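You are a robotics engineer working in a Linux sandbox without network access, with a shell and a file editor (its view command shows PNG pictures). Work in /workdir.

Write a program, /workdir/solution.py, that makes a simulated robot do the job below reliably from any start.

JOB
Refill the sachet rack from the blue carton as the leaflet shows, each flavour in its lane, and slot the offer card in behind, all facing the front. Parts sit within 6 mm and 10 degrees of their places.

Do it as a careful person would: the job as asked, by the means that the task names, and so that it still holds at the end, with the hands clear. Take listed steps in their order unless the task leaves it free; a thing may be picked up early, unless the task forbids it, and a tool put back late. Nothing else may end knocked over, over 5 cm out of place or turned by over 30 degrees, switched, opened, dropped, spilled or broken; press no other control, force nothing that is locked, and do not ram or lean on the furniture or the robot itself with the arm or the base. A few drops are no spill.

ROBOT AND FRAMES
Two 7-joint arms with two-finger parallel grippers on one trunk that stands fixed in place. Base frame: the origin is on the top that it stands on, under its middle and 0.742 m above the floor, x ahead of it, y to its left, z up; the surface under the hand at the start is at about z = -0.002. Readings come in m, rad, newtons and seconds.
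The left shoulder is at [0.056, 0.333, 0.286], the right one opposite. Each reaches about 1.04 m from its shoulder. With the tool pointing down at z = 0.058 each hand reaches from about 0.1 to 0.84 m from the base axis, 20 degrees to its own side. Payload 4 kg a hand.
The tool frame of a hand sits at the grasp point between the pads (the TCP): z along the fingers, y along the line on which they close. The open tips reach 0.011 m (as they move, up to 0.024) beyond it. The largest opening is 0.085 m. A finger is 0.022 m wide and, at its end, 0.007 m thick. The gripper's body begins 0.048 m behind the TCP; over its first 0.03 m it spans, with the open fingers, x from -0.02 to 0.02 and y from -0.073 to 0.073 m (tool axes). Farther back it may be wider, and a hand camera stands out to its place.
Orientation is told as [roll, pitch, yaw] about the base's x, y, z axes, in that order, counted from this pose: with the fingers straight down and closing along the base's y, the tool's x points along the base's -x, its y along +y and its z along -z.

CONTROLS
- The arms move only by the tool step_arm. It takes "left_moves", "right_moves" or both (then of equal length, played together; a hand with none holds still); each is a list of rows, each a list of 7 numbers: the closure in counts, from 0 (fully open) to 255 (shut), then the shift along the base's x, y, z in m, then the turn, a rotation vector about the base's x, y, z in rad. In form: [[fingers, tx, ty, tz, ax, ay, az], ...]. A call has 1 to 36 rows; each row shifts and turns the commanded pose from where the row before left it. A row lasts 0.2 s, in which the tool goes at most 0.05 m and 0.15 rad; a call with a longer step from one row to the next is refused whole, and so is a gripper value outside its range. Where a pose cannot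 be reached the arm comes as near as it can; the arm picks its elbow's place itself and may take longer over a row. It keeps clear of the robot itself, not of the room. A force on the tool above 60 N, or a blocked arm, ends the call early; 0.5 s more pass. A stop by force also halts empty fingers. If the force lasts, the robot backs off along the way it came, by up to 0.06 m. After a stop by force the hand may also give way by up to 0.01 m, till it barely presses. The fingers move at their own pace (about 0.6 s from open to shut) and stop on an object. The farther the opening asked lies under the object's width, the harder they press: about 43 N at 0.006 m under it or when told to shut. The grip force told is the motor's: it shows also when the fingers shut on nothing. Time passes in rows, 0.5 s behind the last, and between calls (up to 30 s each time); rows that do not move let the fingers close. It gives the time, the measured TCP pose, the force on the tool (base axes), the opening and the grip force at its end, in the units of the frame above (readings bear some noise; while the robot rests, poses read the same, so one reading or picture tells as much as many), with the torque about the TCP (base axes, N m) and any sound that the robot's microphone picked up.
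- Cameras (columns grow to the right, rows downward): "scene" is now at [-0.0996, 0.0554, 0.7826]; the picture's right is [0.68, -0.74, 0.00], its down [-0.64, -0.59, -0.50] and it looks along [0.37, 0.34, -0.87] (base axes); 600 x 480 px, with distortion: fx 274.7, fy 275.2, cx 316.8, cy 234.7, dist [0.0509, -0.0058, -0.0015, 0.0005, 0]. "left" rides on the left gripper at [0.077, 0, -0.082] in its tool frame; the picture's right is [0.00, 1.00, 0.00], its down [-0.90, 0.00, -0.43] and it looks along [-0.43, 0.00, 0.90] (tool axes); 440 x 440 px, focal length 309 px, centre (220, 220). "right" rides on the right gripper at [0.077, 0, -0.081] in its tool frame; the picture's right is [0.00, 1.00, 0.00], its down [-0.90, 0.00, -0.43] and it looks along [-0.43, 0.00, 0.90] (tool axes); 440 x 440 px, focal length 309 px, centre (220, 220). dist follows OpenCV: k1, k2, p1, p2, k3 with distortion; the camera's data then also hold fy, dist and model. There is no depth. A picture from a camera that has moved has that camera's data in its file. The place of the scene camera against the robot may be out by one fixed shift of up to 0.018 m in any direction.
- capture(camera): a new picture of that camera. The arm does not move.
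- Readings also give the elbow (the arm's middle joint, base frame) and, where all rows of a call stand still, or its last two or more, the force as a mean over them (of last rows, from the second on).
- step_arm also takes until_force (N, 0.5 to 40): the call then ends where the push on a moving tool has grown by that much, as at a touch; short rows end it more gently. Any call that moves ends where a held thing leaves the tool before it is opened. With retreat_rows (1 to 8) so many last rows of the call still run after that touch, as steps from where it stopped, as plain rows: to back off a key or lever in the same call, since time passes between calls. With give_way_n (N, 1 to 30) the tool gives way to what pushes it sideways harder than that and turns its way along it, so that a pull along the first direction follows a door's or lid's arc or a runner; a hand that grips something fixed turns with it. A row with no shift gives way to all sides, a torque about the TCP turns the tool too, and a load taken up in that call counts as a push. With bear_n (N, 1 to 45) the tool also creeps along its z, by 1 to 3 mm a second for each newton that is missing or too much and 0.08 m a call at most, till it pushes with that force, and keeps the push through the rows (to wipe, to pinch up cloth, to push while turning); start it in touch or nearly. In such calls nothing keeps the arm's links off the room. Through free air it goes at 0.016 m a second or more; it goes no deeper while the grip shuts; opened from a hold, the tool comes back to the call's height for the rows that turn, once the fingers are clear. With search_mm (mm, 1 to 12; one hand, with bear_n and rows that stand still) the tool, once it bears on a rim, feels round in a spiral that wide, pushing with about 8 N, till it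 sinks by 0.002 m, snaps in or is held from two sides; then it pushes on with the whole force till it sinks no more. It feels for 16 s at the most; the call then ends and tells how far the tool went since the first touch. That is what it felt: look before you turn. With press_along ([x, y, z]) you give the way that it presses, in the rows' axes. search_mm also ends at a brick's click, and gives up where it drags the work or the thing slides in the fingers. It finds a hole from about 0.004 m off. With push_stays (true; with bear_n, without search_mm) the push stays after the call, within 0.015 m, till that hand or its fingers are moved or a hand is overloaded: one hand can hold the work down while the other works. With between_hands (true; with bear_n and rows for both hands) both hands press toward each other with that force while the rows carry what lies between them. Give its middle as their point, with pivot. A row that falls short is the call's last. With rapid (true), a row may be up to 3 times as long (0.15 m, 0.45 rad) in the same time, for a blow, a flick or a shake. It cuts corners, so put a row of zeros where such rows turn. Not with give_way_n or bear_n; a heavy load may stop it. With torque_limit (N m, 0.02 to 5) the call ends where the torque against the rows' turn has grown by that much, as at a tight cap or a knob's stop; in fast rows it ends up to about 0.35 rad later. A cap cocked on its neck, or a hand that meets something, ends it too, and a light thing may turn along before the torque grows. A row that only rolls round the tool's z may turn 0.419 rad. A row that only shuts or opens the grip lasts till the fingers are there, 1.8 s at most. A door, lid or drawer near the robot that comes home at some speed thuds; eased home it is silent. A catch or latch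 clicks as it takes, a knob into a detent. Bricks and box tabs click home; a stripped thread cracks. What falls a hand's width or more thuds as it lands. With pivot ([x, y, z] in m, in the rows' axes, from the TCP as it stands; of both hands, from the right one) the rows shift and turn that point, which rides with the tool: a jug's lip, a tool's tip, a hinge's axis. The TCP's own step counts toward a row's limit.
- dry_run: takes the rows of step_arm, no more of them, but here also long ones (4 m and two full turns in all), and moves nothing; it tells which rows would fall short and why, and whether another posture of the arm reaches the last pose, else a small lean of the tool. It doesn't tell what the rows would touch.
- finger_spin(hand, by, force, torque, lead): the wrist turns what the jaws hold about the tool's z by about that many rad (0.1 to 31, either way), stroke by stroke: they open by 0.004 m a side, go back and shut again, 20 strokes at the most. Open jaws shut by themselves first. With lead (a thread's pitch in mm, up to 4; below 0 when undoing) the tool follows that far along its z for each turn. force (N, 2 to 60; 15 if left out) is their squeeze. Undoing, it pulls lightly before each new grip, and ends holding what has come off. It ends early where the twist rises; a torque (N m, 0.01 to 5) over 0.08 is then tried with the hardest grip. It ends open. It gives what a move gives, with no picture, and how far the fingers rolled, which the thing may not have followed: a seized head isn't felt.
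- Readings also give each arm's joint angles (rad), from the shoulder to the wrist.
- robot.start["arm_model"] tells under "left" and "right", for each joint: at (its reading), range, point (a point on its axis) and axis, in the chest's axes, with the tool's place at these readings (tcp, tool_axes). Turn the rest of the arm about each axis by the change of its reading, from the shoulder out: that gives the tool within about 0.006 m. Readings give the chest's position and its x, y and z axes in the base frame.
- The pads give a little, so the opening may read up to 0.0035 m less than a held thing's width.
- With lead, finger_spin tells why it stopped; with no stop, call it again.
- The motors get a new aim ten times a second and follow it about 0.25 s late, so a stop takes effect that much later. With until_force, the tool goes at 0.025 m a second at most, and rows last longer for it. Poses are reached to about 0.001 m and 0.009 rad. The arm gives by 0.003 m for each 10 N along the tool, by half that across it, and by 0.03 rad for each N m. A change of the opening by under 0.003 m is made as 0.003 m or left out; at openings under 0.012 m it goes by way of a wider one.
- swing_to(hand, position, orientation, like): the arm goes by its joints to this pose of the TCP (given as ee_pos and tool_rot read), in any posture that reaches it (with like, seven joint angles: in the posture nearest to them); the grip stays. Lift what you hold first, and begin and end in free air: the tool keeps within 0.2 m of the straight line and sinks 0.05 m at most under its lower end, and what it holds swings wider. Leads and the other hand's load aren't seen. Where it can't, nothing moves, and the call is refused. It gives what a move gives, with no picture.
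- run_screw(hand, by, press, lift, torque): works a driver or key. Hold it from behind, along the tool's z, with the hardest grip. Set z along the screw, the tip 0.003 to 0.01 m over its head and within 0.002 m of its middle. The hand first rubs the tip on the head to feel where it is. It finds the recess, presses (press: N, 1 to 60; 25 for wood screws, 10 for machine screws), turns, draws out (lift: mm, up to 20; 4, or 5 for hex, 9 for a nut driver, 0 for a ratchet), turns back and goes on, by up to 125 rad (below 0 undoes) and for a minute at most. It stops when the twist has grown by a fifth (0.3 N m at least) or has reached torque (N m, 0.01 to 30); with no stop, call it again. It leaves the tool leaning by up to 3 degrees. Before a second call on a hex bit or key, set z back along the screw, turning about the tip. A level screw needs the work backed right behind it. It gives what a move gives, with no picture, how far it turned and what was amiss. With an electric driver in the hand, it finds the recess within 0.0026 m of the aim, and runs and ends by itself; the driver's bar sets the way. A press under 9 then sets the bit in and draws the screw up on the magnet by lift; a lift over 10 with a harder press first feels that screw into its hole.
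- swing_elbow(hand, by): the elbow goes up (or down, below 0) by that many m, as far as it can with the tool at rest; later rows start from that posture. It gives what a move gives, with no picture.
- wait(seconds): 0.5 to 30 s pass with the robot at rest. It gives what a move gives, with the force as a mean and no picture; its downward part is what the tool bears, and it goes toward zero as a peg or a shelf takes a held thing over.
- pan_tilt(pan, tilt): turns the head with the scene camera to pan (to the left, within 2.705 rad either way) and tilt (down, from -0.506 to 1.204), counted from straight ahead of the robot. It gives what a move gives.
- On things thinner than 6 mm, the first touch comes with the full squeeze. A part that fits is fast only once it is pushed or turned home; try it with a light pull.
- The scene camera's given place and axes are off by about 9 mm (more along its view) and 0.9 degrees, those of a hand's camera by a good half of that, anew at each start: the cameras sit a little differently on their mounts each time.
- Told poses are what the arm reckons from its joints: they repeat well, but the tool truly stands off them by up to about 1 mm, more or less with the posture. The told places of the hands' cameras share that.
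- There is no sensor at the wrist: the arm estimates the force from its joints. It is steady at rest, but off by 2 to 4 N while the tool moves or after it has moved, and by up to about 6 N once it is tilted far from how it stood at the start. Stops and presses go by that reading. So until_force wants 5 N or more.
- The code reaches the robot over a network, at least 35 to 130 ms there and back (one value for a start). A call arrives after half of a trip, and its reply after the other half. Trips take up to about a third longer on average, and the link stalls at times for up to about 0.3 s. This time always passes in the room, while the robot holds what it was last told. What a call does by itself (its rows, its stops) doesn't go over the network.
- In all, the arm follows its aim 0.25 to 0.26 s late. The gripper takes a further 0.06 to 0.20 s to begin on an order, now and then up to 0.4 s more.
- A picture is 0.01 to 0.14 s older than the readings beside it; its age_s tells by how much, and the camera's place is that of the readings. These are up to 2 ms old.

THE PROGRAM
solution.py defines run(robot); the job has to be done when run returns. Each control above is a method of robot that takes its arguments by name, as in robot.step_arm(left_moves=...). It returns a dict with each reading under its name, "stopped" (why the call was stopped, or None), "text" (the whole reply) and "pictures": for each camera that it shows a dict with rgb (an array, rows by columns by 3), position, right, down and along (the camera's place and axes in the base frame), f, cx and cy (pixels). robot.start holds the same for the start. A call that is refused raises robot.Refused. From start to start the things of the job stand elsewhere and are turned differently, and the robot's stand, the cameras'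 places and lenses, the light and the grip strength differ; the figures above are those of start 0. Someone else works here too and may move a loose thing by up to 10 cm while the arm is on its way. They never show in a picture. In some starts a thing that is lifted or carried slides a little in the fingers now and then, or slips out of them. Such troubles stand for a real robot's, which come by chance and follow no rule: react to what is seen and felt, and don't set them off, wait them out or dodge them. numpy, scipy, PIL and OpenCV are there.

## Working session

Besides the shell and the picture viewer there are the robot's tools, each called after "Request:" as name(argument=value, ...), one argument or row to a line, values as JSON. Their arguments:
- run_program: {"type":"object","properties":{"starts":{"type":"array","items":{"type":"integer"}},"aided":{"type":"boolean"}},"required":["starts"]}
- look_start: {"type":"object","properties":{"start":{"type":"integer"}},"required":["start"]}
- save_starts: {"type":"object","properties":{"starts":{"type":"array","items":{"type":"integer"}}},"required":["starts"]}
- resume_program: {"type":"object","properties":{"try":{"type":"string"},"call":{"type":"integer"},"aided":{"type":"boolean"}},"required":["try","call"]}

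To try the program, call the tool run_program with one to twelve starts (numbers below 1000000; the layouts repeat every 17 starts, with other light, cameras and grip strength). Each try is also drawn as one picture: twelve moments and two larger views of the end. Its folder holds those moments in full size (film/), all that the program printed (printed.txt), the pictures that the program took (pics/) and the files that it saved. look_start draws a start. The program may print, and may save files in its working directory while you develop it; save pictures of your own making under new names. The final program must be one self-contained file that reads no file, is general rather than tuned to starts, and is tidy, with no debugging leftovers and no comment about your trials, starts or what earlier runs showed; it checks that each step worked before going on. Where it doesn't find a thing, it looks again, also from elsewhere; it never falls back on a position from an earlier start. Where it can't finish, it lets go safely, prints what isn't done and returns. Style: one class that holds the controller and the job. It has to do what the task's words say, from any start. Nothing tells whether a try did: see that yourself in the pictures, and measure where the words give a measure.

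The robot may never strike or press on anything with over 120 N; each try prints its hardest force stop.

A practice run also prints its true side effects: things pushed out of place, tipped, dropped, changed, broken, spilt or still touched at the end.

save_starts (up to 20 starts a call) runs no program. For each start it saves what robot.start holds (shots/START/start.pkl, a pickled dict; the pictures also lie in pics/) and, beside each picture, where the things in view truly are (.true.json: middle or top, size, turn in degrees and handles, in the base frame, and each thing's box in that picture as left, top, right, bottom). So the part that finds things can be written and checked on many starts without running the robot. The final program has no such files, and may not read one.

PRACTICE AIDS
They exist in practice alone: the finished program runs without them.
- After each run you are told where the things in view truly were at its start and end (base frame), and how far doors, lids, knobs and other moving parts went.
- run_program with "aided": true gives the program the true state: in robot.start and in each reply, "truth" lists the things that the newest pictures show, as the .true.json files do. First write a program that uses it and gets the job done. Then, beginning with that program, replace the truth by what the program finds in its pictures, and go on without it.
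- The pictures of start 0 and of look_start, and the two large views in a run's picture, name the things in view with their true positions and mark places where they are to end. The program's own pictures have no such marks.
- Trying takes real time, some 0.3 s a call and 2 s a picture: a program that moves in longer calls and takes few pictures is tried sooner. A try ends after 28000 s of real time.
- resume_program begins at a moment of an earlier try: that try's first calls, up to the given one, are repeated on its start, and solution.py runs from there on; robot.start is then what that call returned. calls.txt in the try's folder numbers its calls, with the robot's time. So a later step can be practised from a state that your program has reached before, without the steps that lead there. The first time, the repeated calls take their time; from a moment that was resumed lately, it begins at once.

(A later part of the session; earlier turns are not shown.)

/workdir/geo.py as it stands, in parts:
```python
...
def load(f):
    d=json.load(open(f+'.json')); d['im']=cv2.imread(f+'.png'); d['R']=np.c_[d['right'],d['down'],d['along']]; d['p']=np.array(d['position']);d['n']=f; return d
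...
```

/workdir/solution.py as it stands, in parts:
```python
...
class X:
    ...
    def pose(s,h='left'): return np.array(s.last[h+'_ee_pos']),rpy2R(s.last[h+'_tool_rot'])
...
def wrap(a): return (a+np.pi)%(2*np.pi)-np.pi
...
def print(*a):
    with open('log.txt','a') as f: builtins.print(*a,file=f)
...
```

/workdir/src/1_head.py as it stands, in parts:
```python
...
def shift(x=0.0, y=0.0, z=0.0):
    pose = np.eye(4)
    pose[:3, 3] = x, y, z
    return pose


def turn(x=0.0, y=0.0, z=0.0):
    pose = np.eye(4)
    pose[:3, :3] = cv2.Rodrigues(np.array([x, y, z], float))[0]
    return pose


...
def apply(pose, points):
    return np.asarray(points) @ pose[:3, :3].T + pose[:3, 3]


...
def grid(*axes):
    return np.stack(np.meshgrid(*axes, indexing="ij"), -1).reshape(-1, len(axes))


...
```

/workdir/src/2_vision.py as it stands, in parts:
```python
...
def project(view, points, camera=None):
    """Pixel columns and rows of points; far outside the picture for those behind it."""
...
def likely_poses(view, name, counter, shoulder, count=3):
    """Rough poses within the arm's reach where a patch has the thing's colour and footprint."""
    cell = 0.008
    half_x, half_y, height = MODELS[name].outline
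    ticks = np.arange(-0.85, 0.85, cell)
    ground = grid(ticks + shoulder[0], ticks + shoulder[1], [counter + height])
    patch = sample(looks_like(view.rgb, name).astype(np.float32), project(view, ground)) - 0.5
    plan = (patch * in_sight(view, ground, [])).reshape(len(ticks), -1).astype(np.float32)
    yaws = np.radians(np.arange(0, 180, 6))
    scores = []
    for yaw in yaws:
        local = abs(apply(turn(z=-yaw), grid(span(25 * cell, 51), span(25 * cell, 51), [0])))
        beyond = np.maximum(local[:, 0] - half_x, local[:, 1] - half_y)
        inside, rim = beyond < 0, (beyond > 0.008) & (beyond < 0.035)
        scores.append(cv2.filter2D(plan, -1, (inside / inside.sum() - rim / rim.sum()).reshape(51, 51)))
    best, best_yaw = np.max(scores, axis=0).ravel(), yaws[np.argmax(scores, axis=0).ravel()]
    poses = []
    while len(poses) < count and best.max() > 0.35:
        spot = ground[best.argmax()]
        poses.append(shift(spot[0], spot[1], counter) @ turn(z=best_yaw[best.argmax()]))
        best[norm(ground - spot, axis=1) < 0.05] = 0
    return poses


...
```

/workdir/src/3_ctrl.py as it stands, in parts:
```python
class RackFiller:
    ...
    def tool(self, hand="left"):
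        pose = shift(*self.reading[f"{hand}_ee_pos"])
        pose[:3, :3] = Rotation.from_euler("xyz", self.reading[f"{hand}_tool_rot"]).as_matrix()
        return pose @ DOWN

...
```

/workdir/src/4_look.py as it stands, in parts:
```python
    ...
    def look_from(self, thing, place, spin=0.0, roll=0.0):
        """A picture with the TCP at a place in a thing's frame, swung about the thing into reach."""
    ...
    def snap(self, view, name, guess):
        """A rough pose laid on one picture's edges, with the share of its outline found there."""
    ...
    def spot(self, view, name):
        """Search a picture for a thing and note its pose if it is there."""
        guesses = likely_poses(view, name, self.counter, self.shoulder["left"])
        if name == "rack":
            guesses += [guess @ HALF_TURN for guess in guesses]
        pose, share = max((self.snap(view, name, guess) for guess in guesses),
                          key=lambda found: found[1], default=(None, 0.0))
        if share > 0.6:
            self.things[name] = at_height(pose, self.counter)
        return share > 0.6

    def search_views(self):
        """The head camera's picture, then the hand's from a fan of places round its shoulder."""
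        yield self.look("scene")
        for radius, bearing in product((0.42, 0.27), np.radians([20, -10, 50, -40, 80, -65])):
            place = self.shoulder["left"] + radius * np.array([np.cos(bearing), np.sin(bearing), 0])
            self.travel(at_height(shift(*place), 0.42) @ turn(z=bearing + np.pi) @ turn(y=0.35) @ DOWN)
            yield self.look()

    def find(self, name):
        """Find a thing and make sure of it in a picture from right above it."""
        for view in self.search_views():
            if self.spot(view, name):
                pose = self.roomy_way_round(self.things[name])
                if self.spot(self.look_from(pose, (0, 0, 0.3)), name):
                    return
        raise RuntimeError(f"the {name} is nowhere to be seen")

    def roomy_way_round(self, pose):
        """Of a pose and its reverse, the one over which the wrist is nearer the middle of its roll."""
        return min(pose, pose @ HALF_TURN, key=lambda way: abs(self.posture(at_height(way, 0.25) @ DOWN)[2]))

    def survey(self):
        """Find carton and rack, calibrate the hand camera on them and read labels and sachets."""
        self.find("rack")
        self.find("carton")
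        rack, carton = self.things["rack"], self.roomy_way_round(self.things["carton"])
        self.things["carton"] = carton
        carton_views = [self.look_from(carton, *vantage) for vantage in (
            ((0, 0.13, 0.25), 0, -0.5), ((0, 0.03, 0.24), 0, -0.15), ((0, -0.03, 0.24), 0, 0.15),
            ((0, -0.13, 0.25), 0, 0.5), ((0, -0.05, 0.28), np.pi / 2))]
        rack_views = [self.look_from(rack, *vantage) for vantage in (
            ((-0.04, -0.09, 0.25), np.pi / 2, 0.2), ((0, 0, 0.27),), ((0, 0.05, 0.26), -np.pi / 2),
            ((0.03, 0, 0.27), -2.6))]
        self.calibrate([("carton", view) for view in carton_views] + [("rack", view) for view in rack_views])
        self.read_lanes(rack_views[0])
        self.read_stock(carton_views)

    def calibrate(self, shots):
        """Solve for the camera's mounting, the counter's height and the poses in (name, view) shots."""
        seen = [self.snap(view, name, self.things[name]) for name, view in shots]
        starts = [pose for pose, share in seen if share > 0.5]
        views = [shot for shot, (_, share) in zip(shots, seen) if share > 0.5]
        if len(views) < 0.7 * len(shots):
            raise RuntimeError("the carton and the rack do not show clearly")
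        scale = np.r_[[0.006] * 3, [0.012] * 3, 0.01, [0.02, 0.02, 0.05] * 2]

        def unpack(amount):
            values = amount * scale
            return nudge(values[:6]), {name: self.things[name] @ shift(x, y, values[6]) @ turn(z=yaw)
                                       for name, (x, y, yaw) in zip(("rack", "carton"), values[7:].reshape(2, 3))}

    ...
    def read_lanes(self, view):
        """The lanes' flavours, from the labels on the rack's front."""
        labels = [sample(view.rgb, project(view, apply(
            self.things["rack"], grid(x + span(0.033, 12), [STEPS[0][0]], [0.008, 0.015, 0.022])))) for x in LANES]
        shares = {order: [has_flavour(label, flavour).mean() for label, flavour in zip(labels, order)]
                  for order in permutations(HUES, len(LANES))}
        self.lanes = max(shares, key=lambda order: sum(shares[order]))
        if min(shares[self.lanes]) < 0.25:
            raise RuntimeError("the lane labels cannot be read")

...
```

```bash
cd /workdir && cat explib.py && cat e4.py && cat mont.py && ls runs runs/005_start4 runs/005_start4/* | head -60
```

```text
import numpy as np, json
from scipy.spatial.transform import Rotation as Rot
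R0=np.diag([-1.,1.,-1.])
def rz(a): return Rot.from_euler('z',a).as_matrix()
def rpy2R(r): return Rot.from_euler('xyz',r).as_matrix()@R0
def R2rpy(R): return Rot.from_matrix(R@R0.T).as_euler('xyz')
CP=np.array([0.077,0,-0.082]); CR=np.array([[0,1,0],[-0.9024,0,-0.431],[-0.431,0,0.9024]]).T
class X:
    def __init__(s,robot):
        s.r=robot; s.last=robot.start; s.grip={'left':0,'right':0}
        s.T=list(robot.start.get('truth',[]))
    def thing(s,n): return [t for t in s.T if t['name']==n][0]
    def frame(s,n):
        t=s.thing(n); return np.array(t['centre'][:2]+[t['foot_top_z'][0]]),np.radians(t['yaw'])
    def pose(s,h='left'): return np.array(s.last[h+'_ee_pos']),rpy2R(s.last[h+'_tool_rot'])
    def show(s,tag,h='left'):
        l=s.last; print(tag,l['time'],l[h+'_ee_pos'],l[h+'_tool_rot'],'F',l[h+'_force'],'w',l[h+'_gripper_width'],l[h+'_grasp_force'],'q',l[h+'_joint angles'],l['stopped'])
    def move(s,p,R=None,h='left',v=0.04,g=None,**k):
        p0,Ra=s.pose(h)
        if R is None: R=Ra
        if g is not None: s.grip[h]=g
        d=np.array(p)-p0; w=Rot.from_matrix(R@Ra.T).as_rotvec()
        n=int(max(1,np.ceil(np.linalg.norm(d)/v),np.ceil(np.linalg.norm(w)/0.14)))
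        rows=[[s.grip[h]]+list(map(float,d/n))+list(map(float,w/n))]*n
        for i in range(0,n,36):
            s.last=s.r.step_arm(**{h+'_moves':rows[i:i+36]},**k)
            if s.last['stopped']: break
        s.show('move',h); return s.last
    def swing(s,p,R,h='left',like=None):
        k={} if like is None else {'like':list(like)}
        try: s.last=s.r.swing_to(hand=h,position=list(map(float,p)),orientation=list(map(float,R2rpy(R))),**k)
        except s.r.Refused as e: print('refused',e); return False
        s.show('swing',h); return True
    def campose(s,eye,target,up):
        z=np.array(target)-eye; z/=np.linalg.norm(z); x=np.cross(z,up); x/=np.linalg.norm(x); y=np.cross(z,x)
        R=np.c_[x,y,z]@CR.T
        return np.array(eye)-R@CP,R
def wrap(a): return (a+np.pi)%(2*np.pi)-np.pi
class Y(X):
    def __init__(s,robot):
        super().__init__(robot); s.sync()
    def sync(s):
        s.p=np.array(s.last['left_ee_pos']); y=s.last['left_tool_rot'][2]
        n=s.az(s.p)-np.pi-s.last['left_joint angles'][6]; s.yaw=n+wrap(y-n)
    def az(s,p): return np.arctan2(p[1]-.33,p[0]-.06)
    def go(s,p,yaw=None,g=None,v=.04,tag='go',**k):
        p=np.array(p,float)
        if g is not None: s.grip['left']=g
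        if yaw is None: yaw=s.yaw
        yaw=s.yaw+wrap(yaw-s.yaw); q=s.az(p)-yaw-np.pi
        if abs(q)>3.25: yaw+=np.sign(q)*2*np.pi
        d=p-s.p;n=int(max(1,np.ceil(np.linalg.norm(d)/v),np.ceil(abs(yaw-s.yaw)/.14)))
        s.last=s.r.step_arm(left_moves=[[s.grip['left'],*map(float,d/n),0,0,float((yaw-s.yaw)/n)]]*n,**k)
        s.p,s.yaw=p,yaw; l=s.last
        print(tag,l['time'],'err',np.round((l['left_ee_pos']-p)*1e3,1),l['left_tool_rot'][:2],round(wrap(l['left_tool_rot'][2]-yaw),3),'F',l['left_force'],'w',l['left_gripper_width'],l['left_grasp_force'],'q',l['left_joint angles'][2],l['left_joint angles'][6],l['stopped'] or '',[ (k,v) for k,v in l.items() if not k.startswith(('left','right','chest','head','t','pic','stopped'))] or '')
        if l['stopped']: s.sync()
        return l
    def cap(s,c='left'):
        r=s.r.capture(camera=c); s.T=r['truth']; return r
    def near(s,p,T=None):
        T=[t for t in (T or s.T) if t['name'].endswith(('sachet','offer card'))]
        if not T: return None
        t=min(T,key=lambda t:np.linalg.norm(np.array(t['centre'])-p))
        print('    ',t['name'],np.round(rz(-s.yaw)@(t['centre']-np.array(p))*1e3,1),round(np.degrees(wrap(np.radians(t['yaw'])-s.yaw)),1),'tilt',t['tilt'],t['size']); return t
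import builtins
def print(*a):
    with open('log.txt','a') as f: builtins.print(*a,file=f)
class Z(Y):
    known={}; rel=None; held=None
    def go(s,*a,**k):
        l=super().go(*a,**k); s.upd(l); return l
    def cap(s,c='left'):
        r=s.r.capture(camera=c); s.upd(r)
    def upd(s,l):
        s.T=l['truth']
        for t in s.T:
            if t['name'].endswith(('sachet','offer card')): continue
            o=s.known.get(t['name'])
            if o and (np.linalg.norm(np.subtract(o['centre'],t['centre']))>.002 or abs(o['yaw']-t['yaw'])>1): print('EVENT moved',l['time'] if 'time' in l else '',t['name'],o['centre'],o['yaw'],t['centre'],t['yaw'])
            s.known[t['name']]=t
        if s.held is not None:
            t=s.near(s.p+[0,0,s.held])
    def frame(s,n):
        t=s.known[n]; return np.array(t['centre'][:2]+[t['foot_top_z'][0]]),np.radians(t['yaw'])
def run(robot):
    x=Z(robot); x.known={}; x.upd(robot.start)
    x.move([0.25,-0.12,0.42],h='right')
    x.go(x.p*[1,1,0]+[0,0,.34])
    up=lambda z:np.array([0,0,z])
    plan=[(-.043,.1,1),(.043,-.02,1),(-.043,-.06,1),(-.043,-.02,0),(-.043,-.1,0),(-.043,.06,0),(.043,-.1,0),(.043,.06,0),(.043,.02,0)]
    depth=.038
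    for i,(sx,sy,fl) in enumerate(plan):
        lx,ly,lz=(i%3-1)*.087,.034-.046*(i//3),.07-.02*(i//3)
        print('SACHET',i)
        for k in range(2):
            C,ca=x.frame('blue refill carton'); S=C+rz(ca)@[sx,sy,.127-depth+.024]
            x.go(S*[1,1,0]+up(.27-.07*k),ca,g=165)
            if k==0 and i==0: x.cap()
        x.go(S,v=.02); x.near(S)
        x.go(S,g=222); x.held=-.0475
        x.go(S+up(.07),v=.02); x.go(S+up(.21))
        for k in range(2):
            K,ka=x.frame('sachet rack'); D=K+rz(ka)@[lx,ly,lz+.123-depth+.024]
            l=x.go(D*[1,1,0]+up(x.p[2]) if k==0 else D+up(.07),ka+fl*np.pi)
        if l['left_grasp_force']<2:
            print('EVENT lost'); x.cap(); x.cap('scene'); x.held=None; x.go(D*[1,1,0]+up(.33)); continue
        x.go(D,v=.01,until_force=7)
        x.go(x.p,g=180); x.held=None
        x.go(D*[1,1,0]+up(.27),v=.025); x.near(D+up(-.0475))
    print('CARD')
    K,ka=x.frame('sachet rack')
    x.go(K+rz(ka)@[.12,0,.33],ka); x.cap()
    for k in range(2):
        t=x.thing('offer card'); ha=np.radians(t['yaw']); H=np.array(t['centre'])+rz(ha)@[0,.0015,.1-.035+.024]
        x.go(H+up(.08),ha)
    x.go(H,v=.02); x.go(H,g=255); x.held=-.089
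    x.go(H+up(.05),v=.02); x.cap(); x.go(H+up(.22))
    for k in range(2):
        K,ka=x.frame('sachet rack'); D=K+rz(ka)@[0,.074,.07+.2-.035+.024]
        x.go(D*[1,1,0]+up(x.p[2]) if k==0 else D+up(.06),ka); x.cap()
    x.go(D-up(.02),v=.01,until_force=7); x.cap(); x.go(x.p,g=200); x.held=None; x.go(x.p+up(.08)); x.cap(); x.near(D-up(.089))
import sys,cv2,numpy as np
out=sys.argv[1]; cols=int(sys.argv[2]); sc=float(sys.argv[3]); fs=sys.argv[4:]
ims=[]
for f in fs:
    im=cv2.imread(f); im=cv2.resize(im,None,fx=sc,fy=sc,interpolation=cv2.INTER_CUBIC if sc>1 else cv2.INTER_AREA)
    cv2.putText(im,f.split('/')[-1][:-4],(3,12),0,0.45,(0,255,255),1); ims.append(im)
H=max(i.shape[0] for i in ims);W=max(i.shape[1] for i in ims)
rows=(len(ims)+cols-1)//cols
o=np.zeros((rows*H,cols*W,3),np.uint8)
for k,i in enumerate(ims): o[k//cols*H:k//cols*H+i.shape[0],k%cols*W:k%cols*W+i.shape[1]]=i
cv2.imwrite(out,o)
runs/005_start4/calls.txt
runs/005_start4/film.png
runs/005_start4/log.txt
runs/005_start4/printed.txt
runs/005_start4/solution.py

runs:
002_start0
003_start0
004_start0
005_start0
005_start1
005_start10
005_start11
005_start2
005_start3
005_start4
005_start5
005_start6
005_start7
005_start8
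005_start9

runs/005_start4:
calls.txt
film
film.png
log.txt
pics
printed.txt
solution.py

runs/005_start4/film:
00_0s.png
01_19s.png
02_36s.png
03_48s.png
04_66s.png
05_79s.png
06_98s.png
07_117s.png
08_141s.png
09_158s.png
10_187s.png
11_211s.png

runs/005_start4/pics:
000_left.json
000_left.png
000_right.json
000_right.png
000_scene.json
000_scene.png
005_left.json
005_left.png
045_left.json
045_left.png
046_scene.json
046_scene.png
131_left.json
```

View /workdir/start0/pics/000_scene.png

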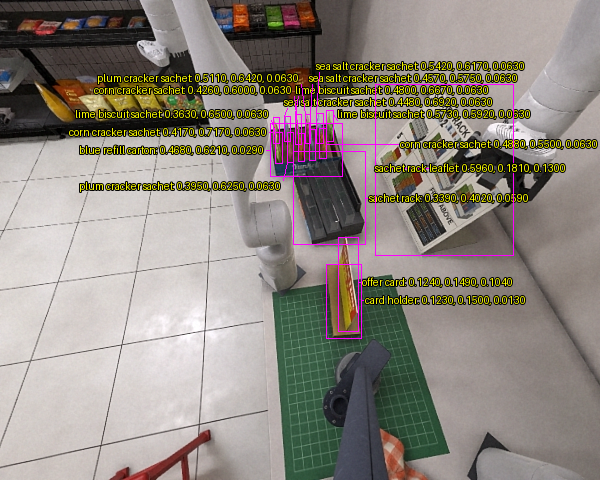

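```bash
cd /workdir && cat > dev.py <<'EOF'


# ================================================================ DEV wrapper (practice only)
import pickle, time, traceback


class Spy:
    def __init__(self, robot):
        self._r = robot
        self.start = robot.start
        self.Refused = robot.Refused
        self.truth = list(robot.start.get("truth") or [])
        self.known = {}
        self.notes = []
        self._note(robot.start)

    def _note(self, reply):
        if reply.get("truth") is not None:
            self.truth = reply["truth"]
            for t in self.truth:
                o = self.known.get(t["name"])
                if o and not t["name"].endswith(("sachet", "offer card")) and "yaw" in t and (
                        norm(np.subtract(o["centre"], t["centre"])) > .002 or abs(o["yaw"] - t["yaw"]) > 1):
                    self.notes.append(f"EVENT moved {t['name']} {o['centre']} {o['yaw']} -> {t['centre']} {t['yaw']}")
                self.known[t["name"]] = t

    def __getattr__(self, name):
        f = getattr(self._r, name)

        def call(**k):
            reply = f(**k)
            self._note(reply)
            if name != "dry_run" and reply.get("stopped"):
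                self.notes.append(f"STOP {reply['stopped'][:60]} F {reply.get('left_force')}")
            if "sound" in reply.get("text", "") or "heard" in reply.get("text", ""):
                self.notes.append("SOUND " + " | ".join(l for l in reply["text"].splitlines() if "sound" in l or "heard" in l)[:150])
            return reply
        return call


TRUE_NAMES = {"rack": "sachet rack", "carton": "blue refill carton", "holder": "card holder", "card": "offer card"}


class Dev(RackFiller):
    def __init__(self, robot):
        self.views = []
        super().__init__(Spy(robot))

    def log(self, *a):
        with open("log.txt", "a") as f:
            for note in self.robot.notes:
                print("   ", note, file=f)
            self.robot.notes = []
            print(f"[{self.reading['time']:.0f} v{len(self.views) - 1}]", *a, file=f)

    def check(self, name, pose):
        t = self.robot.known.get(TRUE_NAMES[name])
        if not t:
            return ""
        c = np.array(t["centre"])
        if name != "card":
            c[2] = t["foot_top_z"][0]
        e = np.degrees(wrap(2 * (np.arctan2(pose[1, 0], pose[0, 0]) - np.radians(t["yaw"]))) / 2)
        return f"err {np.round(-apply(inv(pose), c) * 1e3, 1)} yaw {e:.2f}"

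    def check_loose(self, pose):
        T = [t for t in self.robot.truth if t["name"].endswith(("sachet", "offer card"))]
        if not T:
            return ""
        t = min(T, key=lambda t: norm(t["centre"] - pose[:3, 3]))
        e = np.degrees(wrap(np.radians(t["yaw"]) - np.arctan2(pose[1, 0], pose[0, 0])))
        return f"{t['name'][:4]} true-est {np.round(apply(inv(pose), t['centre']) * 1e3, 1)} yaw {e:.1f} tilt {t['tilt']}"

    def check_held(self):
        return self.check_loose(self.tool() @ self.held[0]) if self.held else ""

    def look(self, *a, **k):
        view = super().look(*a, **k)
        self.views.append(dict(vars(view), rgb=view.rgb.astype(np.float16), truth=self.robot.truth, tool=self.tool(),
                               width=self.reading["left_gripper_width"],
                               state=pickle.loads(pickle.dumps({k: v for k, v in vars(self).items() if k not in ("robot", "views", "reading")}))))
        return view


def run(robot):
    dev = Dev(robot)
    try:
        EXPERIMENT(dev) if "EXPERIMENT" in globals() else dev.run()
    except Exception:
        dev.log(traceback.format_exc())
    dev.log("END cpu", round(time.process_time(), 1))
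    with open("views.pkl", "wb") as f:
        pickle.dump(dev.views, f)
EOF
cat > build.sh <<'EOF'
#!/bin/bash
# build.sh dev [extra.py] | build.sh final
cd /workdir
cat src/*.py dev.py > lib.py
if [ "$1" = final ]; then cat src/*.py | grep -v '# DEV$' > solution.py
elif [ "$1" = dev ]; then cat src/*.py dev.py $2 > solution.py; fi
python3 -m py_compile solution.py lib.py
EOF
chmod +x build.sh; ./build.sh lib
cat > t2.py <<'EOF'
import pickle,json,time,sys
from lib import *
class Fake:
    Refused=Exception
    def __init__(s,k):
        s.start=pickle.load(open(f'shots/{k}/start.pkl','rb'))
        j=json.load(open(f'shots/{k}/pics/000_scene.true.json'))
        s.start['truth']=j['things'] if isinstance(j,dict) else j
    def capture(s,camera): return {'pictures':s.start['pictures']}
for k in range(17):
    d=Dev(Fake(k)); v=d.look('scene'); out=[]
    for n in ('rack','carton','holder'):
        t=time.time(); ok=d.spot(v,n)
        out.append(f"{n} {d.check(n,d.things[n]) if ok else 'NO'} {time.time()-t:.1f}s")
    print(k,*out,sep=' | ')
EOF
python3 t2.py
```

```text
0 | rack err [-15.   -4.2   2. ] yaw 0.66 0.9s | carton err [ 3.2 10.1  2. ] yaw 0.49 0.4s | holder err [11.6  7.7  2. ] yaw -0.08 0.3s
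1 | rack err [-30.3  14.2   4. ] yaw -0.57 0.9s | carton err [ 340.9 -398.7    4. ] yaw -86.13 0.3s | holder err [ 23.9 -21.6   4. ] yaw -0.88 0.3s
2 | rack err [-6.7 16.3  4. ] yaw -0.15 0.8s | carton err [-11.2 -43.1   4. ] yaw -1.17 0.3s | holder err [ 24.  -72.8   4. ] yaw -0.32 0.2s
3 | rack err [-11.2 -14.4   6. ] yaw -0.49 0.8s | carton err [ 3.2 12.9  6. ] yaw -0.31 0.3s | holder err [ 0.4 19.3  6. ] yaw -1.00 0.2s
4 | rack err [  1.6 -15.3   6. ] yaw -0.28 0.8s | carton err [-7.6 13.5  6. ] yaw -0.58 0.4s | holder err [-5.8 14.3  6. ] yaw -0.39 0.2s
5 | rack err [-19.   18.1   6. ] yaw -0.09 0.8s | carton err [347.8 409.5   6. ] yaw 0.51 0.3s | holder  0.3s
6 | rack err [ -5.3 -14.4   8. ] yaw 0.26 0.8s | carton err [319.4 498.3   8. ] yaw -0.18 0.3s | holder err [ 7.4 13.   8. ] yaw -0.29 0.3s
7 | rack err [-10.6  -9.5   4. ] yaw 0.51 0.9s | carton err [-3.  19.4  4. ] yaw 0.26 0.4s | holder err [-1.  14.1  4. ] yaw 0.09 0.3s
8 | rack err [14.1  2.2  5. ] yaw -0.16 0.9s | carton err [13.1 -7.5  5. ] yaw -1.65 0.4s | holder err [-16.8   3.5   5. ] yaw -0.34 0.4s
9 | rack err [-12.1  -2.1   2. ] yaw 0.40 0.9s | carton err [327.8 340.8   2. ] yaw 9.53 0.3s | holder  0.3s
10 | rack err [-3.7  5.8  1. ] yaw 0.24 0.8s | carton err [-3.7 -6.7  1. ] yaw 0.22 0.3s | holder err [ 0.6 -5.7  1. ] yaw 0.19 0.3s
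11 | rack err [  4.1 -19.    8. ] yaw -0.15 0.8s | carton err [343.9 459.7   8. ] yaw 2.98 0.3s | holder err [-11.3  14.2   8. ] yaw 0.16 0.2s
12 | rack err [-8.4  6.8  1. ] yaw -0.16 0.8s | carton err [ 1.5 -5.9  1. ] yaw -0.01 0.4s | holder err [ 5.5 -3.8  1. ] yaw 0.03 0.4s
13 | rack err [1.5 2.5 6. ] yaw -0.42 0.9s | carton err [-7.7 -6.8  6. ] yaw -0.60 0.4s | holder err [-1.2  2.9  6. ] yaw -1.48 0.3s
14 | rack err [-7.2  0.8  5. ] yaw 0.42 1.0s | carton err [1.9 1.  5. ] yaw 0.51 0.4s | holder NO 0.3s
15 | rack err [-10.2  -4.5   3. ] yaw -0.68 0.9s | carton err [33.9 -4.8  3. ] yaw -3.49 0.4s | holder  0.3s
16 | rack err [10.  24.9  6. ] yaw -0.64 0.8s | carton err [ -0.4 -41.1   6. ] yaw -9.75 0.3s | holder err [-16.6 -18.3   6. ] yaw -0.81 0.2s
```

```bash
cd /workdir && cat > viz.py <<'EOF'
from lib import *
def img(view,sc=1):
    im=np.clip(np.asarray(view.rgb,np.float32)*200,0,255).astype(np.uint8)[...,::-1].copy()
    return cv2.resize(im,None,fx=sc,fy=sc,interpolation=cv2.INTER_CUBIC) if sc!=1 else im
def wire(im,view,pose,corners,col=(0,255,0),sc=1):
    c=grid(*corners.T); p=(project(view,apply(pose,c))+.5)*sc-.5
    for i in range(8):
        for b in (1,2,4):
            if i&b==0 and abs(p[[i,i|b]]).max()<5000: cv2.line(im,tuple(np.round(p[i]*16).astype(int)),tuple(np.round(p[i|b]*16).astype(int)),col,1,cv2.LINE_AA,4)
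def tile(ims,cols,out='v/a.png'):
    H=max(i.shape[0] for i in ims);W=max(i.shape[1] for i in ims)
    o=np.zeros(((len(ims)+cols-1)//cols*H,cols*W,3),np.uint8)
    for k,i in enumerate(ims): o[k//cols*H:k//cols*H+i.shape[0],k%cols*W:k%cols*W+i.shape[1]]=i
    cv2.imwrite(out,o)
def load(run):
    V=[SimpleNamespace(**v) for v in pickle.load(open(f'runs/{run}/views.pkl','rb'))]
    for v in V: v.rgb=v.rgb.astype(np.float32)
    return V
import json
class Fake:
    Refused=Exception
    def __init__(s,k):
        s.start=pickle.load(open(f'shots/{k}/start.pkl','rb'))
        j=json.load(open(f'shots/{k}/pics/000_scene.true.json'))
        s.start['truth']=j['things'] if isinstance(j,dict) else j
    def capture(s,camera): return {'pictures':s.start['pictures']}
EOF
cat > t2.py <<'EOF'
from viz import *
ims=[]
for k in (1,5,6,9,11,16):
    d=Dev(Fake(k)); v=d.look('scene'); im=img(v)
    for n in ('rack','carton'):
        if d.spot(v,n):
            for s in MODELS[n].solids: wire(im,v,d.things[n],s)
    for g in likely_poses(v,'carton',0,d.shoulder['left']):
        wire(im,v,g,CARTON,(0,0,255)); print(k,g[:2,3].round(2),round(d.snap(v,'carton',g)[1],2))
    ims.append(im[:400,100:500])
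tile(ims,3)
EOF
python3 t2.py
```

```text
1 [0.43 1.17] 0.73
1 [0.48 0.6 ] 0.0
1 [0.53 0.62] 0.0
5 [0.31 1.16] 0.69
5 [0.35 1.18] 0.8
5 [0.69 0.97] 0.33
6 [0.4  1.17] 0.59
6 [0.46 0.55] 0.55
6 [0.42 1.12] 0.66
9 [0.3  1.17] 0.71
9 [0.25 1.15] 0.4
9 [0.66 0.98] 0.0
11 [0.54 1.14] 0.65
11 [0.47 1.14] 0.66
11 [0.48 0.54] 0.43
16 [0.73 0.87] 0.41
16 [0.69 0.9 ] 0.61
16 [0.45 0.58] 0.63
```

View /workdir/v/a.png

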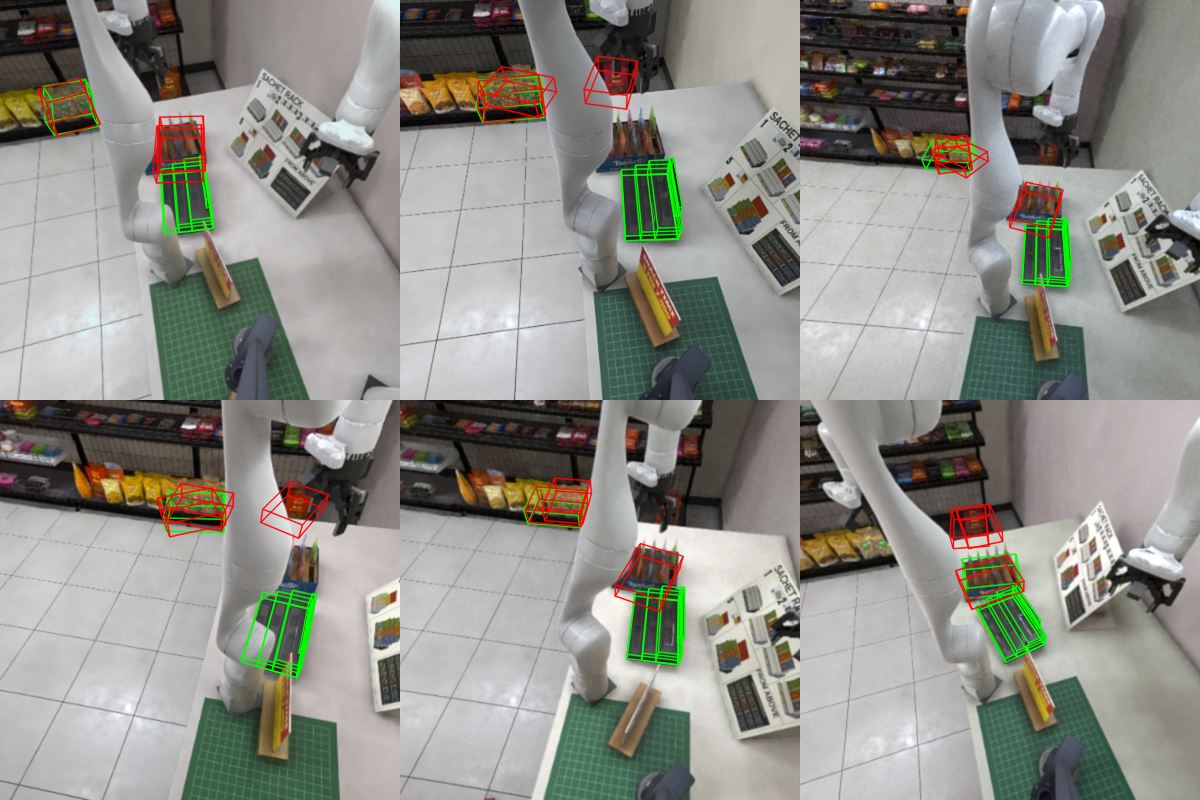

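```bash
cd /workdir && python3 - <<'EOF'
import re
p='src/2_vision.py'; s=open(p).read()
s=s.replace("""    poses = []
    while len(poses) < count""","""    best[norm((ground - shoulder)[:, :2], axis=1) > 0.75] = 0
    poses = []
    while len(poses) < count""")
open(p,'w').write(s)
p='src/4_look.py'; s=open(p).read()
s=s.replace('''    def search_views(self):
        """The head camera's picture, then the hand's from a fan of places round its shoulder."""
        yield self.look("scene")
''','''    def search_views(self, likely):
        """Pictures from over the likely poses, from the head, then from a fan round the shoulder."""
        for pose in likely:
            yield self.look_from(self.roomy_way_round(pose), (0, 0, 0.38))
        yield self.look("scene")
''')
s=s.replace('''    def find(self, name):''','''    def find(self, name, *likely):''').replace("in self.search_views():","in self.search_views(likely):")
s=s.replace('''        self.find("carton")
''','''        self.find("carton", self.things["rack"] @ shift(x=-0.25))
''')
s=s.replace('''        if share > 0.6:
            self.things[name] = at_height''','''        self.log("spot", name, round(share, 2), self.check(name, pose) if share else "")  # DEV
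        if share > 0.6:
            self.things[name] = at_height''')
s=s.replace('''        self.read_lanes(rack_views[0])
''','''        self.log("calibrated", np.round(self.mount[:3, 3] * 1e3, 1), self.check("rack", self.things["rack"]), self.check("carton", self.things["carton"]))  # DEV
        self.read_lanes(rack_views[0])
''')
s=s.replace('''        if min(shares[self.lanes]) < 0.25:''','''        self.log("lanes", self.lanes, np.round(shares[self.lanes], 2))  # DEV
        if min(shares[self.lanes]) < 0.25:''')
s=s.replace('''        if len(views) < 0.7 * len(shots):''','''        self.log("snaps", [round(share, 2) for _, share in seen])  # DEV
        if len(views) < 0.7 * len(shots):''')
open(p,'w').write(s)
EOF
sed -i 's/^import pickle, time, traceback/import pickle, time, traceback\nnp.set_printoptions(legacy="1.25", suppress=True)/' dev.py
./build.sh dev
```

```text
(no output)
```

Request:
run_program(
  starts=[1,3,5,9],
  aided=true,
)

```text
start 1: the program ran to its end; ended at 92 s after 45 calls; force stops 0; side effects: none; picture: runs/006_start1/film.png
truly, at the start (base frame, m): sachet rack middle [0.296, 0.449, 0.057], turned -138.0 degrees; corn cracker sachet middle [0.415, 0.739, 0.061], turned -132.0 degrees; lime biscuit sachet middle [0.357, 0.675, 0.061], turned -132.0 degrees; sea salt cracker sachet middle [0.444, 0.712, 0.061], turned 48.0 degrees; lime biscuit sachet middle [0.474, 0.685, 0.061], turned -132.0 degrees; corn cracker sachet middle [0.416, 0.621, 0.061], turned 48.0 degrees; sea salt cracker sachet middle [0.446, 0.595, 0.061], turned -132.0 degrees; sea salt cracker sachet middle [0.533, 0.632, 0.061], turned -132.0 degrees; corn cracker sachet middle [0.476, 0.568, 0.061], turned -132.0 degrees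; lime biscuit sachet middle [0.563, 0.605, 0.061], turned 48.0 degrees; offer card middle [0.117, 0.194, 0.102], turned -123.0 degrees; plum cracker sachet middle [0.387, 0.648, 0.061], turned -132.0 degrees; plum cracker sachet middle [0.504, 0.659, 0.061], turned -132.0 degrees; blue refill carton middle [0.46, 0.64, 0.027], turned -132.0 degrees; sachet rack leaflet middle [0.611, 0.242, 0.128], turned -111.0 degrees; card holder middle [0.115, 0.195, 0.011], turned -123.0 degrees
truly, at the end (base frame, m): sachet rack middle [0.296, 0.449, 0.057], turned -138.0 degrees; corn cracker sachet middle [0.415, 0.739, 0.061], turned -132.0 degrees; lime biscuit sachet middle [0.357, 0.675, 0.061], turned -132.0 degrees; sea salt cracker sachet middle [0.444, 0.712, 0.061], turned 48.0 degrees; lime biscuit sachet middle [0.474, 0.685, 0.061], turned -132.0 degrees; corn cracker sachet middle [0.416, 0.621, 0.061], turned 48.0 degrees; sea salt cracker sachet middle [0.446, 0.595, 0.061], turned -132.0 degrees; sea salt cracker sachet middle [0.533, 0.632, 0.061], turned -132.0 degrees; corn cracker sachet middle [0.476, 0.568, 0.061], turned -132.0 degrees; lime biscuit sachet middle [0.563, 0.605, 0.061], turned 48.0 degrees; offer card middle [0.117, 0.194, 0.102], turned -123.0 degrees; card holder middle [0.115, 0.195, 0.011], turned -123.0 degrees

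start 3: the program ran to its end; ended at 43 s after 26 calls; force stops 0; side effects: none; picture: runs/006_start3/film.png
truly, at the start (base frame, m): sachet rack middle [0.437, 0.376, 0.055], turned -138.0 degrees; corn cracker sachet middle [0.642, 0.647, 0.06], turned -148.0 degrees; lime biscuit sachet middle [0.569, 0.601, 0.06], turned -148.0 degrees; sea salt cracker sachet middle [0.663, 0.613, 0.06], turned 32.0 degrees; lime biscuit sachet middle [0.684, 0.58, 0.06], turned -148.0 degrees; corn cracker sachet middle [0.612, 0.534, 0.06], turned 32.0 degrees; sea salt cracker sachet middle [0.633, 0.5, 0.06], turned -148.0 degrees; sea salt cracker sachet middle [0.727, 0.512, 0.06], turned -148.0 degrees; corn cracker sachet middle [0.655, 0.466, 0.06], turned -148.0 degrees; lime biscuit sachet middle [0.749, 0.478, 0.06], turned 32.0 degrees; offer card middle [0.188, 0.182, 0.1], turned -168.0 degrees; sachet rack leaflet middle [0.521, 0.016, 0.127], turned -128.0 degrees; plum cracker sachet middle [0.59, 0.567, 0.06], turned -148.0 degrees; card holder middle [0.187, 0.184, 0.009], turned -168.0 degrees; blue refill carton middle [0.659, 0.54, 0.025], turned -148.0 degrees; plum cracker sachet middle [0.706, 0.546, 0.06], turned -148.0 degrees
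truly, at the end (base frame, m): sachet rack middle [0.437, 0.376, 0.055], turned -138.0 degrees; corn cracker sachet middle [0.642, 0.647, 0.06], turned -148.0 degrees; lime biscuit sachet middle [0.569, 0.601, 0.06], turned -148.0 degrees; sea salt cracker sachet middle [0.663, 0.613, 0.06], turned 32.0 degrees; lime biscuit sachet middle [0.684, 0.58, 0.06], turned -148.0 degrees; corn cracker sachet middle [0.612, 0.534, 0.06], turned 32.0 degrees; sea salt cracker sachet middle [0.633, 0.5, 0.06], turned -148.0 degrees; sea salt cracker sachet middle [0.727, 0.512, 0.06], turned -148.0 degrees; corn cracker sachet middle [0.655, 0.466, 0.06], turned -148.0 degrees; lime biscuit sachet middle [0.749, 0.478, 0.06], turned 32.0 degrees; offer card middle [0.188, 0.182, 0.1], turned -168.0 degrees; plum cracker sachet middle [0.59, 0.567, 0.06], turned -148.0 degrees; sachet rack leaflet middle [0.521, 0.016, 0.127], turned -128.0 degrees; card holder middle [0.187, 0.184, 0.009], turned -168.0 degrees; blue refill carton middle [0.659, 0.54, 0.025], turned -148.0 degrees

start 5: the program ran to its end; ended at 84 s after 41 calls; force stops 0; side effects: none; picture: runs/006_start5/film.png
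truly, at the start (base frame, m): sachet rack middle [0.33, 0.409, 0.055], turned -130.0 degrees; corn cracker sachet middle [0.386, 0.731, 0.059], turned -125.0 degrees; lime biscuit sachet middle [0.337, 0.66, 0.059], turned -125.0 degrees; sea salt cracker sachet middle [0.419, 0.708, 0.059], turned 55.0 degrees; lime biscuit sachet middle [0.452, 0.685, 0.059], turned -125.0 degrees; corn cracker sachet middle [0.403, 0.614, 0.059], turned 55.0 degrees; sea salt cracker sachet middle [0.436, 0.591, 0.059], turned -125.0 degrees; sea salt cracker sachet middle [0.518, 0.639, 0.059], turned -125.0 degrees; corn cracker sachet middle [0.469, 0.569, 0.059], turned -125.0 degrees; lime biscuit sachet middle [0.551, 0.616, 0.059], turned 55.0 degrees; offer card middle [0.091, 0.161, 0.1], turned -111.0 degrees; sachet rack leaflet middle [0.537, 0.112, 0.126], turned -110.0 degrees; plum cracker sachet middle [0.37, 0.637, 0.059], turned -125.0 degrees; plum cracker sachet middle [0.485, 0.662, 0.059], turned -125.0 degrees; blue refill carton middle [0.444, 0.638, 0.025], turned -125.0 degrees
truly, at the end (base frame, m): sachet rack middle [0.33, 0.409, 0.055], turned -130.0 degrees; corn cracker sachet middle [0.386, 0.731, 0.059], turned -125.0 degrees; lime biscuit sachet middle [0.337, 0.66, 0.059], turned -125.0 degrees; sea salt cracker sachet middle [0.419, 0.708, 0.059], turned 55.0 degrees; lime biscuit sachet middle [0.452, 0.685, 0.059], turned -125.0 degrees; corn cracker sachet middle [0.403, 0.614, 0.059], turned 55.0 degrees; sea salt cracker sachet middle [0.436, 0.591, 0.059], turned -125.0 degrees; sea salt cracker sachet middle [0.518, 0.639, 0.059], turned -125.0 degrees; corn cracker sachet middle [0.469, 0.569, 0.059], turned -125.0 degrees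; lime biscuit sachet middle [0.551, 0.616, 0.059], turned 55.0 degrees; offer card middle [0.091, 0.161, 0.1], turned -111.0 degrees; sachet rack leaflet middle [0.537, 0.112, 0.126], turned -110.0 degrees; card holder middle [0.089, 0.162, 0.009], turned -111.0 degrees

start 9: the program ran to its end; ended at 61 s after 34 calls; force stops 0; side effects: none; picture: runs/006_start9/film.png
truly, at the start (base frame, m): sachet rack middle [0.267, 0.464, 0.059], turned -133.0 degrees; corn cracker sachet middle [0.369, 0.791, 0.063], turned -126.0 degrees; lime biscuit sachet middle [0.318, 0.721, 0.063], turned -126.0 degrees; sea salt cracker sachet middle [0.401, 0.767, 0.063], turned 54.0 degrees; lime biscuit sachet middle [0.433, 0.743, 0.063], turned -126.0 degrees; corn cracker sachet middle [0.382, 0.674, 0.063], turned 54.0 degrees; sea salt cracker sachet middle [0.415, 0.65, 0.063], turned -126.0 degrees; sea salt cracker sachet middle [0.498, 0.696, 0.063], turned -126.0 degrees; corn cracker sachet middle [0.447, 0.627, 0.063], turned -126.0 degrees; lime biscuit sachet middle [0.53, 0.672, 0.063], turned 54.0 degrees; offer card middle [0.116, 0.233, 0.104], turned -124.0 degrees; plum cracker sachet middle [0.35, 0.698, 0.063], turned -126.0 degrees; sachet rack leaflet middle [0.575, 0.245, 0.13], turned -128.0 degrees; plum cracker sachet middle [0.466, 0.72, 0.063], turned -126.0 degrees; blue refill carton middle [0.424, 0.697, 0.029], turned -126.0 degrees
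truly, at the end (base frame, m): sachet rack middle [0.267, 0.464, 0.059], turned -133.0 degrees; corn cracker sachet middle [0.369, 0.791, 0.063], turned -126.0 degrees; lime biscuit sachet middle [0.318, 0.721, 0.063], turned -126.0 degrees; sea salt cracker sachet middle [0.401, 0.767, 0.063], turned 54.0 degrees; lime biscuit sachet middle [0.433, 0.743, 0.063], turned -126.0 degrees; corn cracker sachet middle [0.382, 0.674, 0.063], turned 54.0 degrees; sea salt cracker sachet middle [0.415, 0.65, 0.063], turned -126.0 degrees; sea salt cracker sachet middle [0.498, 0.696, 0.063], turned -126.0 degrees; corn cracker sachet middle [0.447, 0.627, 0.063], turned -126.0 degrees; lime biscuit sachet middle [0.53, 0.672, 0.063], turned 54.0 degrees; offer card middle [0.116, 0.233, 0.104], turned -124.0 degrees; plum cracker sachet middle [0.35, 0.698, 0.063], turned -126.0 degrees; card holder middle [0.115, 0.234, 0.013], turned -124.0 degrees; blue refill carton middle [0.424, 0.697, 0.029], turned -126.0 degrees; plum cracker sachet middle [0.466, 0.72, 0.063], turned -126.0 degrees; sachet rack leaflet middle [0.575, 0.245, 0.13], turned -128.0 degrees
```

```bash
cd /workdir && for k in 1 3 5 9; do echo == $k; cut -c1-170 runs/006_start$k/log.txt; done
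```

```text
== 1
[3 v0] spot rack 0.71 err [-27.5  14.   -4.2] yaw -0.40
[9 v1] spot rack 1.0 err [-2.3  0.8 -4. ] yaw -0.67
[12 v2] spot carton 0.94 err [ 2.8 -0.9 -3.9] yaw -0.31
[14 v3] spot carton 0.0 
[14 v4] spot carton 0.59 err [ 33.8 -24.9 -32.1] yaw -15.99
[18 v5] spot carton 0.72 err [ 3.9 -2.3 -2.3] yaw -0.27
[21 v6] spot carton 0.0 
[25 v7] spot carton 0.0 
[28 v8] spot carton 0.9 err [ 2.5  0.  -2.2] yaw -0.39
[31 v9] spot carton 0.0 
[36 v10] spot carton 0.0 
[42 v11] spot carton 0.69 err [29.7 28.9 -9.8] yaw 89.54
[47 v12] spot carton 0.56 err [-0.1 93.4 -2.1] yaw -0.57
[53 v13] spot carton 0.0 
[58 v14] spot carton 0.96 err [ 4.1 -3.2 -2.7] yaw -0.38
[61 v15] spot carton 0.0 
[65 v16] spot carton 0.0 
[68 v17] spot carton 0.96 err [ 3.6 -1.4 -3. ] yaw -0.31
[72 v18] spot carton 0.0 
[77 v19] spot carton 0.0 
[82 v20] spot carton 0.96 err [ 1.9 -0.6 -4. ] yaw -0.43
[86 v21] spot carton 0.0 
[91 v22] spot carton 0.0 
[91 v22] Traceback (most recent call last):
  File "solution.py", line 851, in run
    EXPERIMENT(dev) if "EXPERIMENT" in globals() else dev.run()
                                                      ~~~~~~~^^
  File "solution.py", line 758, in run
    self.survey()
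    ~~~~~~~~~~~^^
  File "solution.py", line 603, in survey
    self.find("carton", self.things["rack"] @ shift(x=-0.25))
    ~~~~~~~~~^^^^^^^^^^^^^^^^^^^^^^^^^^^^^^^^^^^^^^^^^^^^^^^^
  File "solution.py", line 594, in find
    raise RuntimeError(f"the {name} is nowhere to be seen")
RuntimeError: the carton is nowhere to be seen

[91 v22] END cpu 10.4
== 3
[4 v0] spot rack 0.96 err [-11.2 -14.4  -8.7] yaw -0.49
[10 v1] spot rack 1.0 err [-4.3 -4.5  6.8] yaw -0.53
[14 v2] spot carton 1.0 err [3.3 5.2 6.9] yaw -0.21
[16 v3] spot carton 0.63 err [ 3.9 69.7  7.6] yaw -0.16
[43 v12] snaps [0.4, 0.0, 0.0, 0.0, 0.0, 0.76, 1.0, 0.96, 0.93]
[43 v12] Traceback (most recent call last):
  File "solution.py", line 851, in run
    EXPERIMENT(dev) if "EXPERIMENT" in globals() else dev.run()
                                                      ~~~~~~~^^
  File "solution.py", line 758, in run
    self.survey()
    ~~~~~~~~~~~^^
  File "solution.py", line 612, in survey
    self.calibrate([("carton", view) for view in carton_views] + [("rack", view) for view in rack_views])
    ~~~~~~~~~~~~~~^^^^^^^^^^^^^^^^^^^^^^^^^^^^^^^^^^^^^^^^^^^^^^^^^^^^^^^^^^^^^^^^^^^^^^^^^^^^^^^^^^^^^^^
  File "solution.py", line 624, in calibrate
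    raise RuntimeError("the carton and the rack do not show clearly")
RuntimeError: the carton and the rack do not show clearly

[43 v12] END cpu 4.4
== 5
[4 v0] spot rack 0.83 err [-18.9  18.1   7.6] yaw -0.12
[10 v1] spot rack 0.99 err [-7.4  6.6 12.7] yaw -0.06
[14 v2] spot carton 0.94 err [ 7.3 -7.1 13. ] yaw -0.00
[16 v3] spot carton 0.0 
[16 v4] spot carton 0.49 err [ 62.2 588.9   9.3] yaw -89.72
[20 v5] spot carton 0.59 err [-2.5 -6.6 15.2] yaw 0.22
[22 v6] spot carton 0.0 
[26 v7] spot carton 1.0 err [ 1.2 -6.4 14.1] yaw -0.10
[29 v8] spot carton 0.0 
[34 v9] spot carton 0.0 
[40 v10] spot carton 0.0 
[46 v11] spot carton 0.0 
[50 v12] spot carton 0.95 err [-1.8 -6.8 13.9] yaw -0.01
[54 v13] spot carton 0.45 err [  7.8 -71.3   4.9] yaw -0.06
[58 v14] spot carton 0.0 
[62 v15] spot carton 0.8 err [ 2.2 -7.1 14.3] yaw -0.08
[65 v16] spot carton 0.54 err [  8.9  56.2 -11.8] yaw -0.00
[70 v17] spot carton 0.0 
[75 v18] spot carton 0.77 err [ 4.7 -6.7 12.7] yaw -0.31
[79 v19] spot carton 0.53 err [ 7.2 60.  13.4] yaw -0.01
[84 v20] spot carton 0.0 
[84 v20] Traceback (most recent call last):
  File "solution.py", line 851, in run
    EXPERIMENT(dev) if "EXPERIMENT" in globals() else dev.run()
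                                                      ~~~~~~~^^
  File "solution.py", line 758, in run
    self.survey()
    ~~~~~~~~~~~^^
  File "solution.py", line 603, in survey
    self.find("carton", self.things["rack"] @ shift(x=-0.25))
    ~~~~~~~~~^^^^^^^^^^^^^^^^^^^^^^^^^^^^^^^^^^^^^^^^^^^^^^^^
  File "solution.py", line 594, in find
    raise RuntimeError(f"the {name} is nowhere to be seen")
RuntimeError: the carton is nowhere to be seen

[84 v20] END cpu 9.4
== 9
[4 v0] spot rack 0.6 err [-12.3  -2.1  -6.2] yaw 0.40
[10 v1] spot rack 0.95 err [2.2 0.6 5. ] yaw 0.13
[14 v2] spot carton 1.0 err [-2.8  0.1  5.1] yaw 0.05
[16 v3] spot carton 0.0 
[16 v4] spot carton 0.67 err [-757.2  797.3  -16.7] yaw 21.41
[24 v5] spot carton 0.0 
[34 v6] spot carton 0.77 err [-5.3  4.   1.8] yaw -0.34
[37 v7] spot carton 1.0 err [-3.6  1.2  3.8] yaw -0.03
[61 v16] snaps [0.82, 0.71, 0.79, 0.93, 0.74, 0.7, 0.96, 0.86, 0.95]
[61 v16] calibrated [  1.7  16.4 -35.8] err [ 0.3  0.3 43.8] yaw 0.61 err [ 1.2 14.4 43.8] yaw 0.53
[61 v16] lanes ('lime', 'corn', 'sea salt') [0. 0. 0.]
[61 v16] Traceback (most recent call last):
  File "solution.py", line 851, in run
    EXPERIMENT(dev) if "EXPERIMENT" in globals() else dev.run()
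                                                      ~~~~~~~^^
  File "solution.py", line 758, in run
    self.survey()
    ~~~~~~~~~~~^^
  File "solution.py", line 614, in survey
    self.read_lanes(rack_views[0])
    ~~~~~~~~~~~~~~~^^^^^^^^^^^^^^^
  File "solution.py", line 658, in read_lanes
    raise RuntimeError("the lane labels cannot be read")
RuntimeError: the lane labels cannot be read

[61 v16] END cpu 6.3
```

```bash
cd /workdir && cat >> viz.py <<'EOF'
def true_pose(view,name,V=None):
    for v in [view]+(V or []):
        for t in v.truth:
            if t['name']==TRUE_NAMES[name]:
                c=np.array(t['centre'])
                if name!='card': c[2]=t['foot_top_z'][0]
                return shift(*c)@turn(z=np.radians(t['yaw']))
def revive(view):
    d=Dev.__new__(Dev); vars(d).update(pickle.loads(pickle.dumps(view.state))); d.views=[]
    d.reading={'time':0}; d.robot=SimpleNamespace(truth=view.truth,known={t['name']:t for t in view.truth},notes=[])
    d.log=lambda *a: print(*a); return d
def show(run,idx,cols=3,sc=1,wires=True):
    V=load(run); ims=[]
    for i in idx:
        v=V[i]; im=img(v,sc)
        if wires:
            for n,p in v.state['things'].items():
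                for s in MODELS[n].solids: wire(im,v,p,s,sc=sc)
        cv2.putText(im,str(i),(3,14),0,.5,(0,255,255)); ims.append(im)
    tile(ims,cols)
if __name__=='__main__':
    import sys
    show(sys.argv[1],eval(sys.argv[2]),int(sys.argv[3]),float(sys.argv[4]),len(sys.argv)<6)
EOF
python3 viz.py 006_start9 "[2,3,7,8,9,10,11,12,13,14,15,16]" 4 0.8
```

```text
(no output)
```

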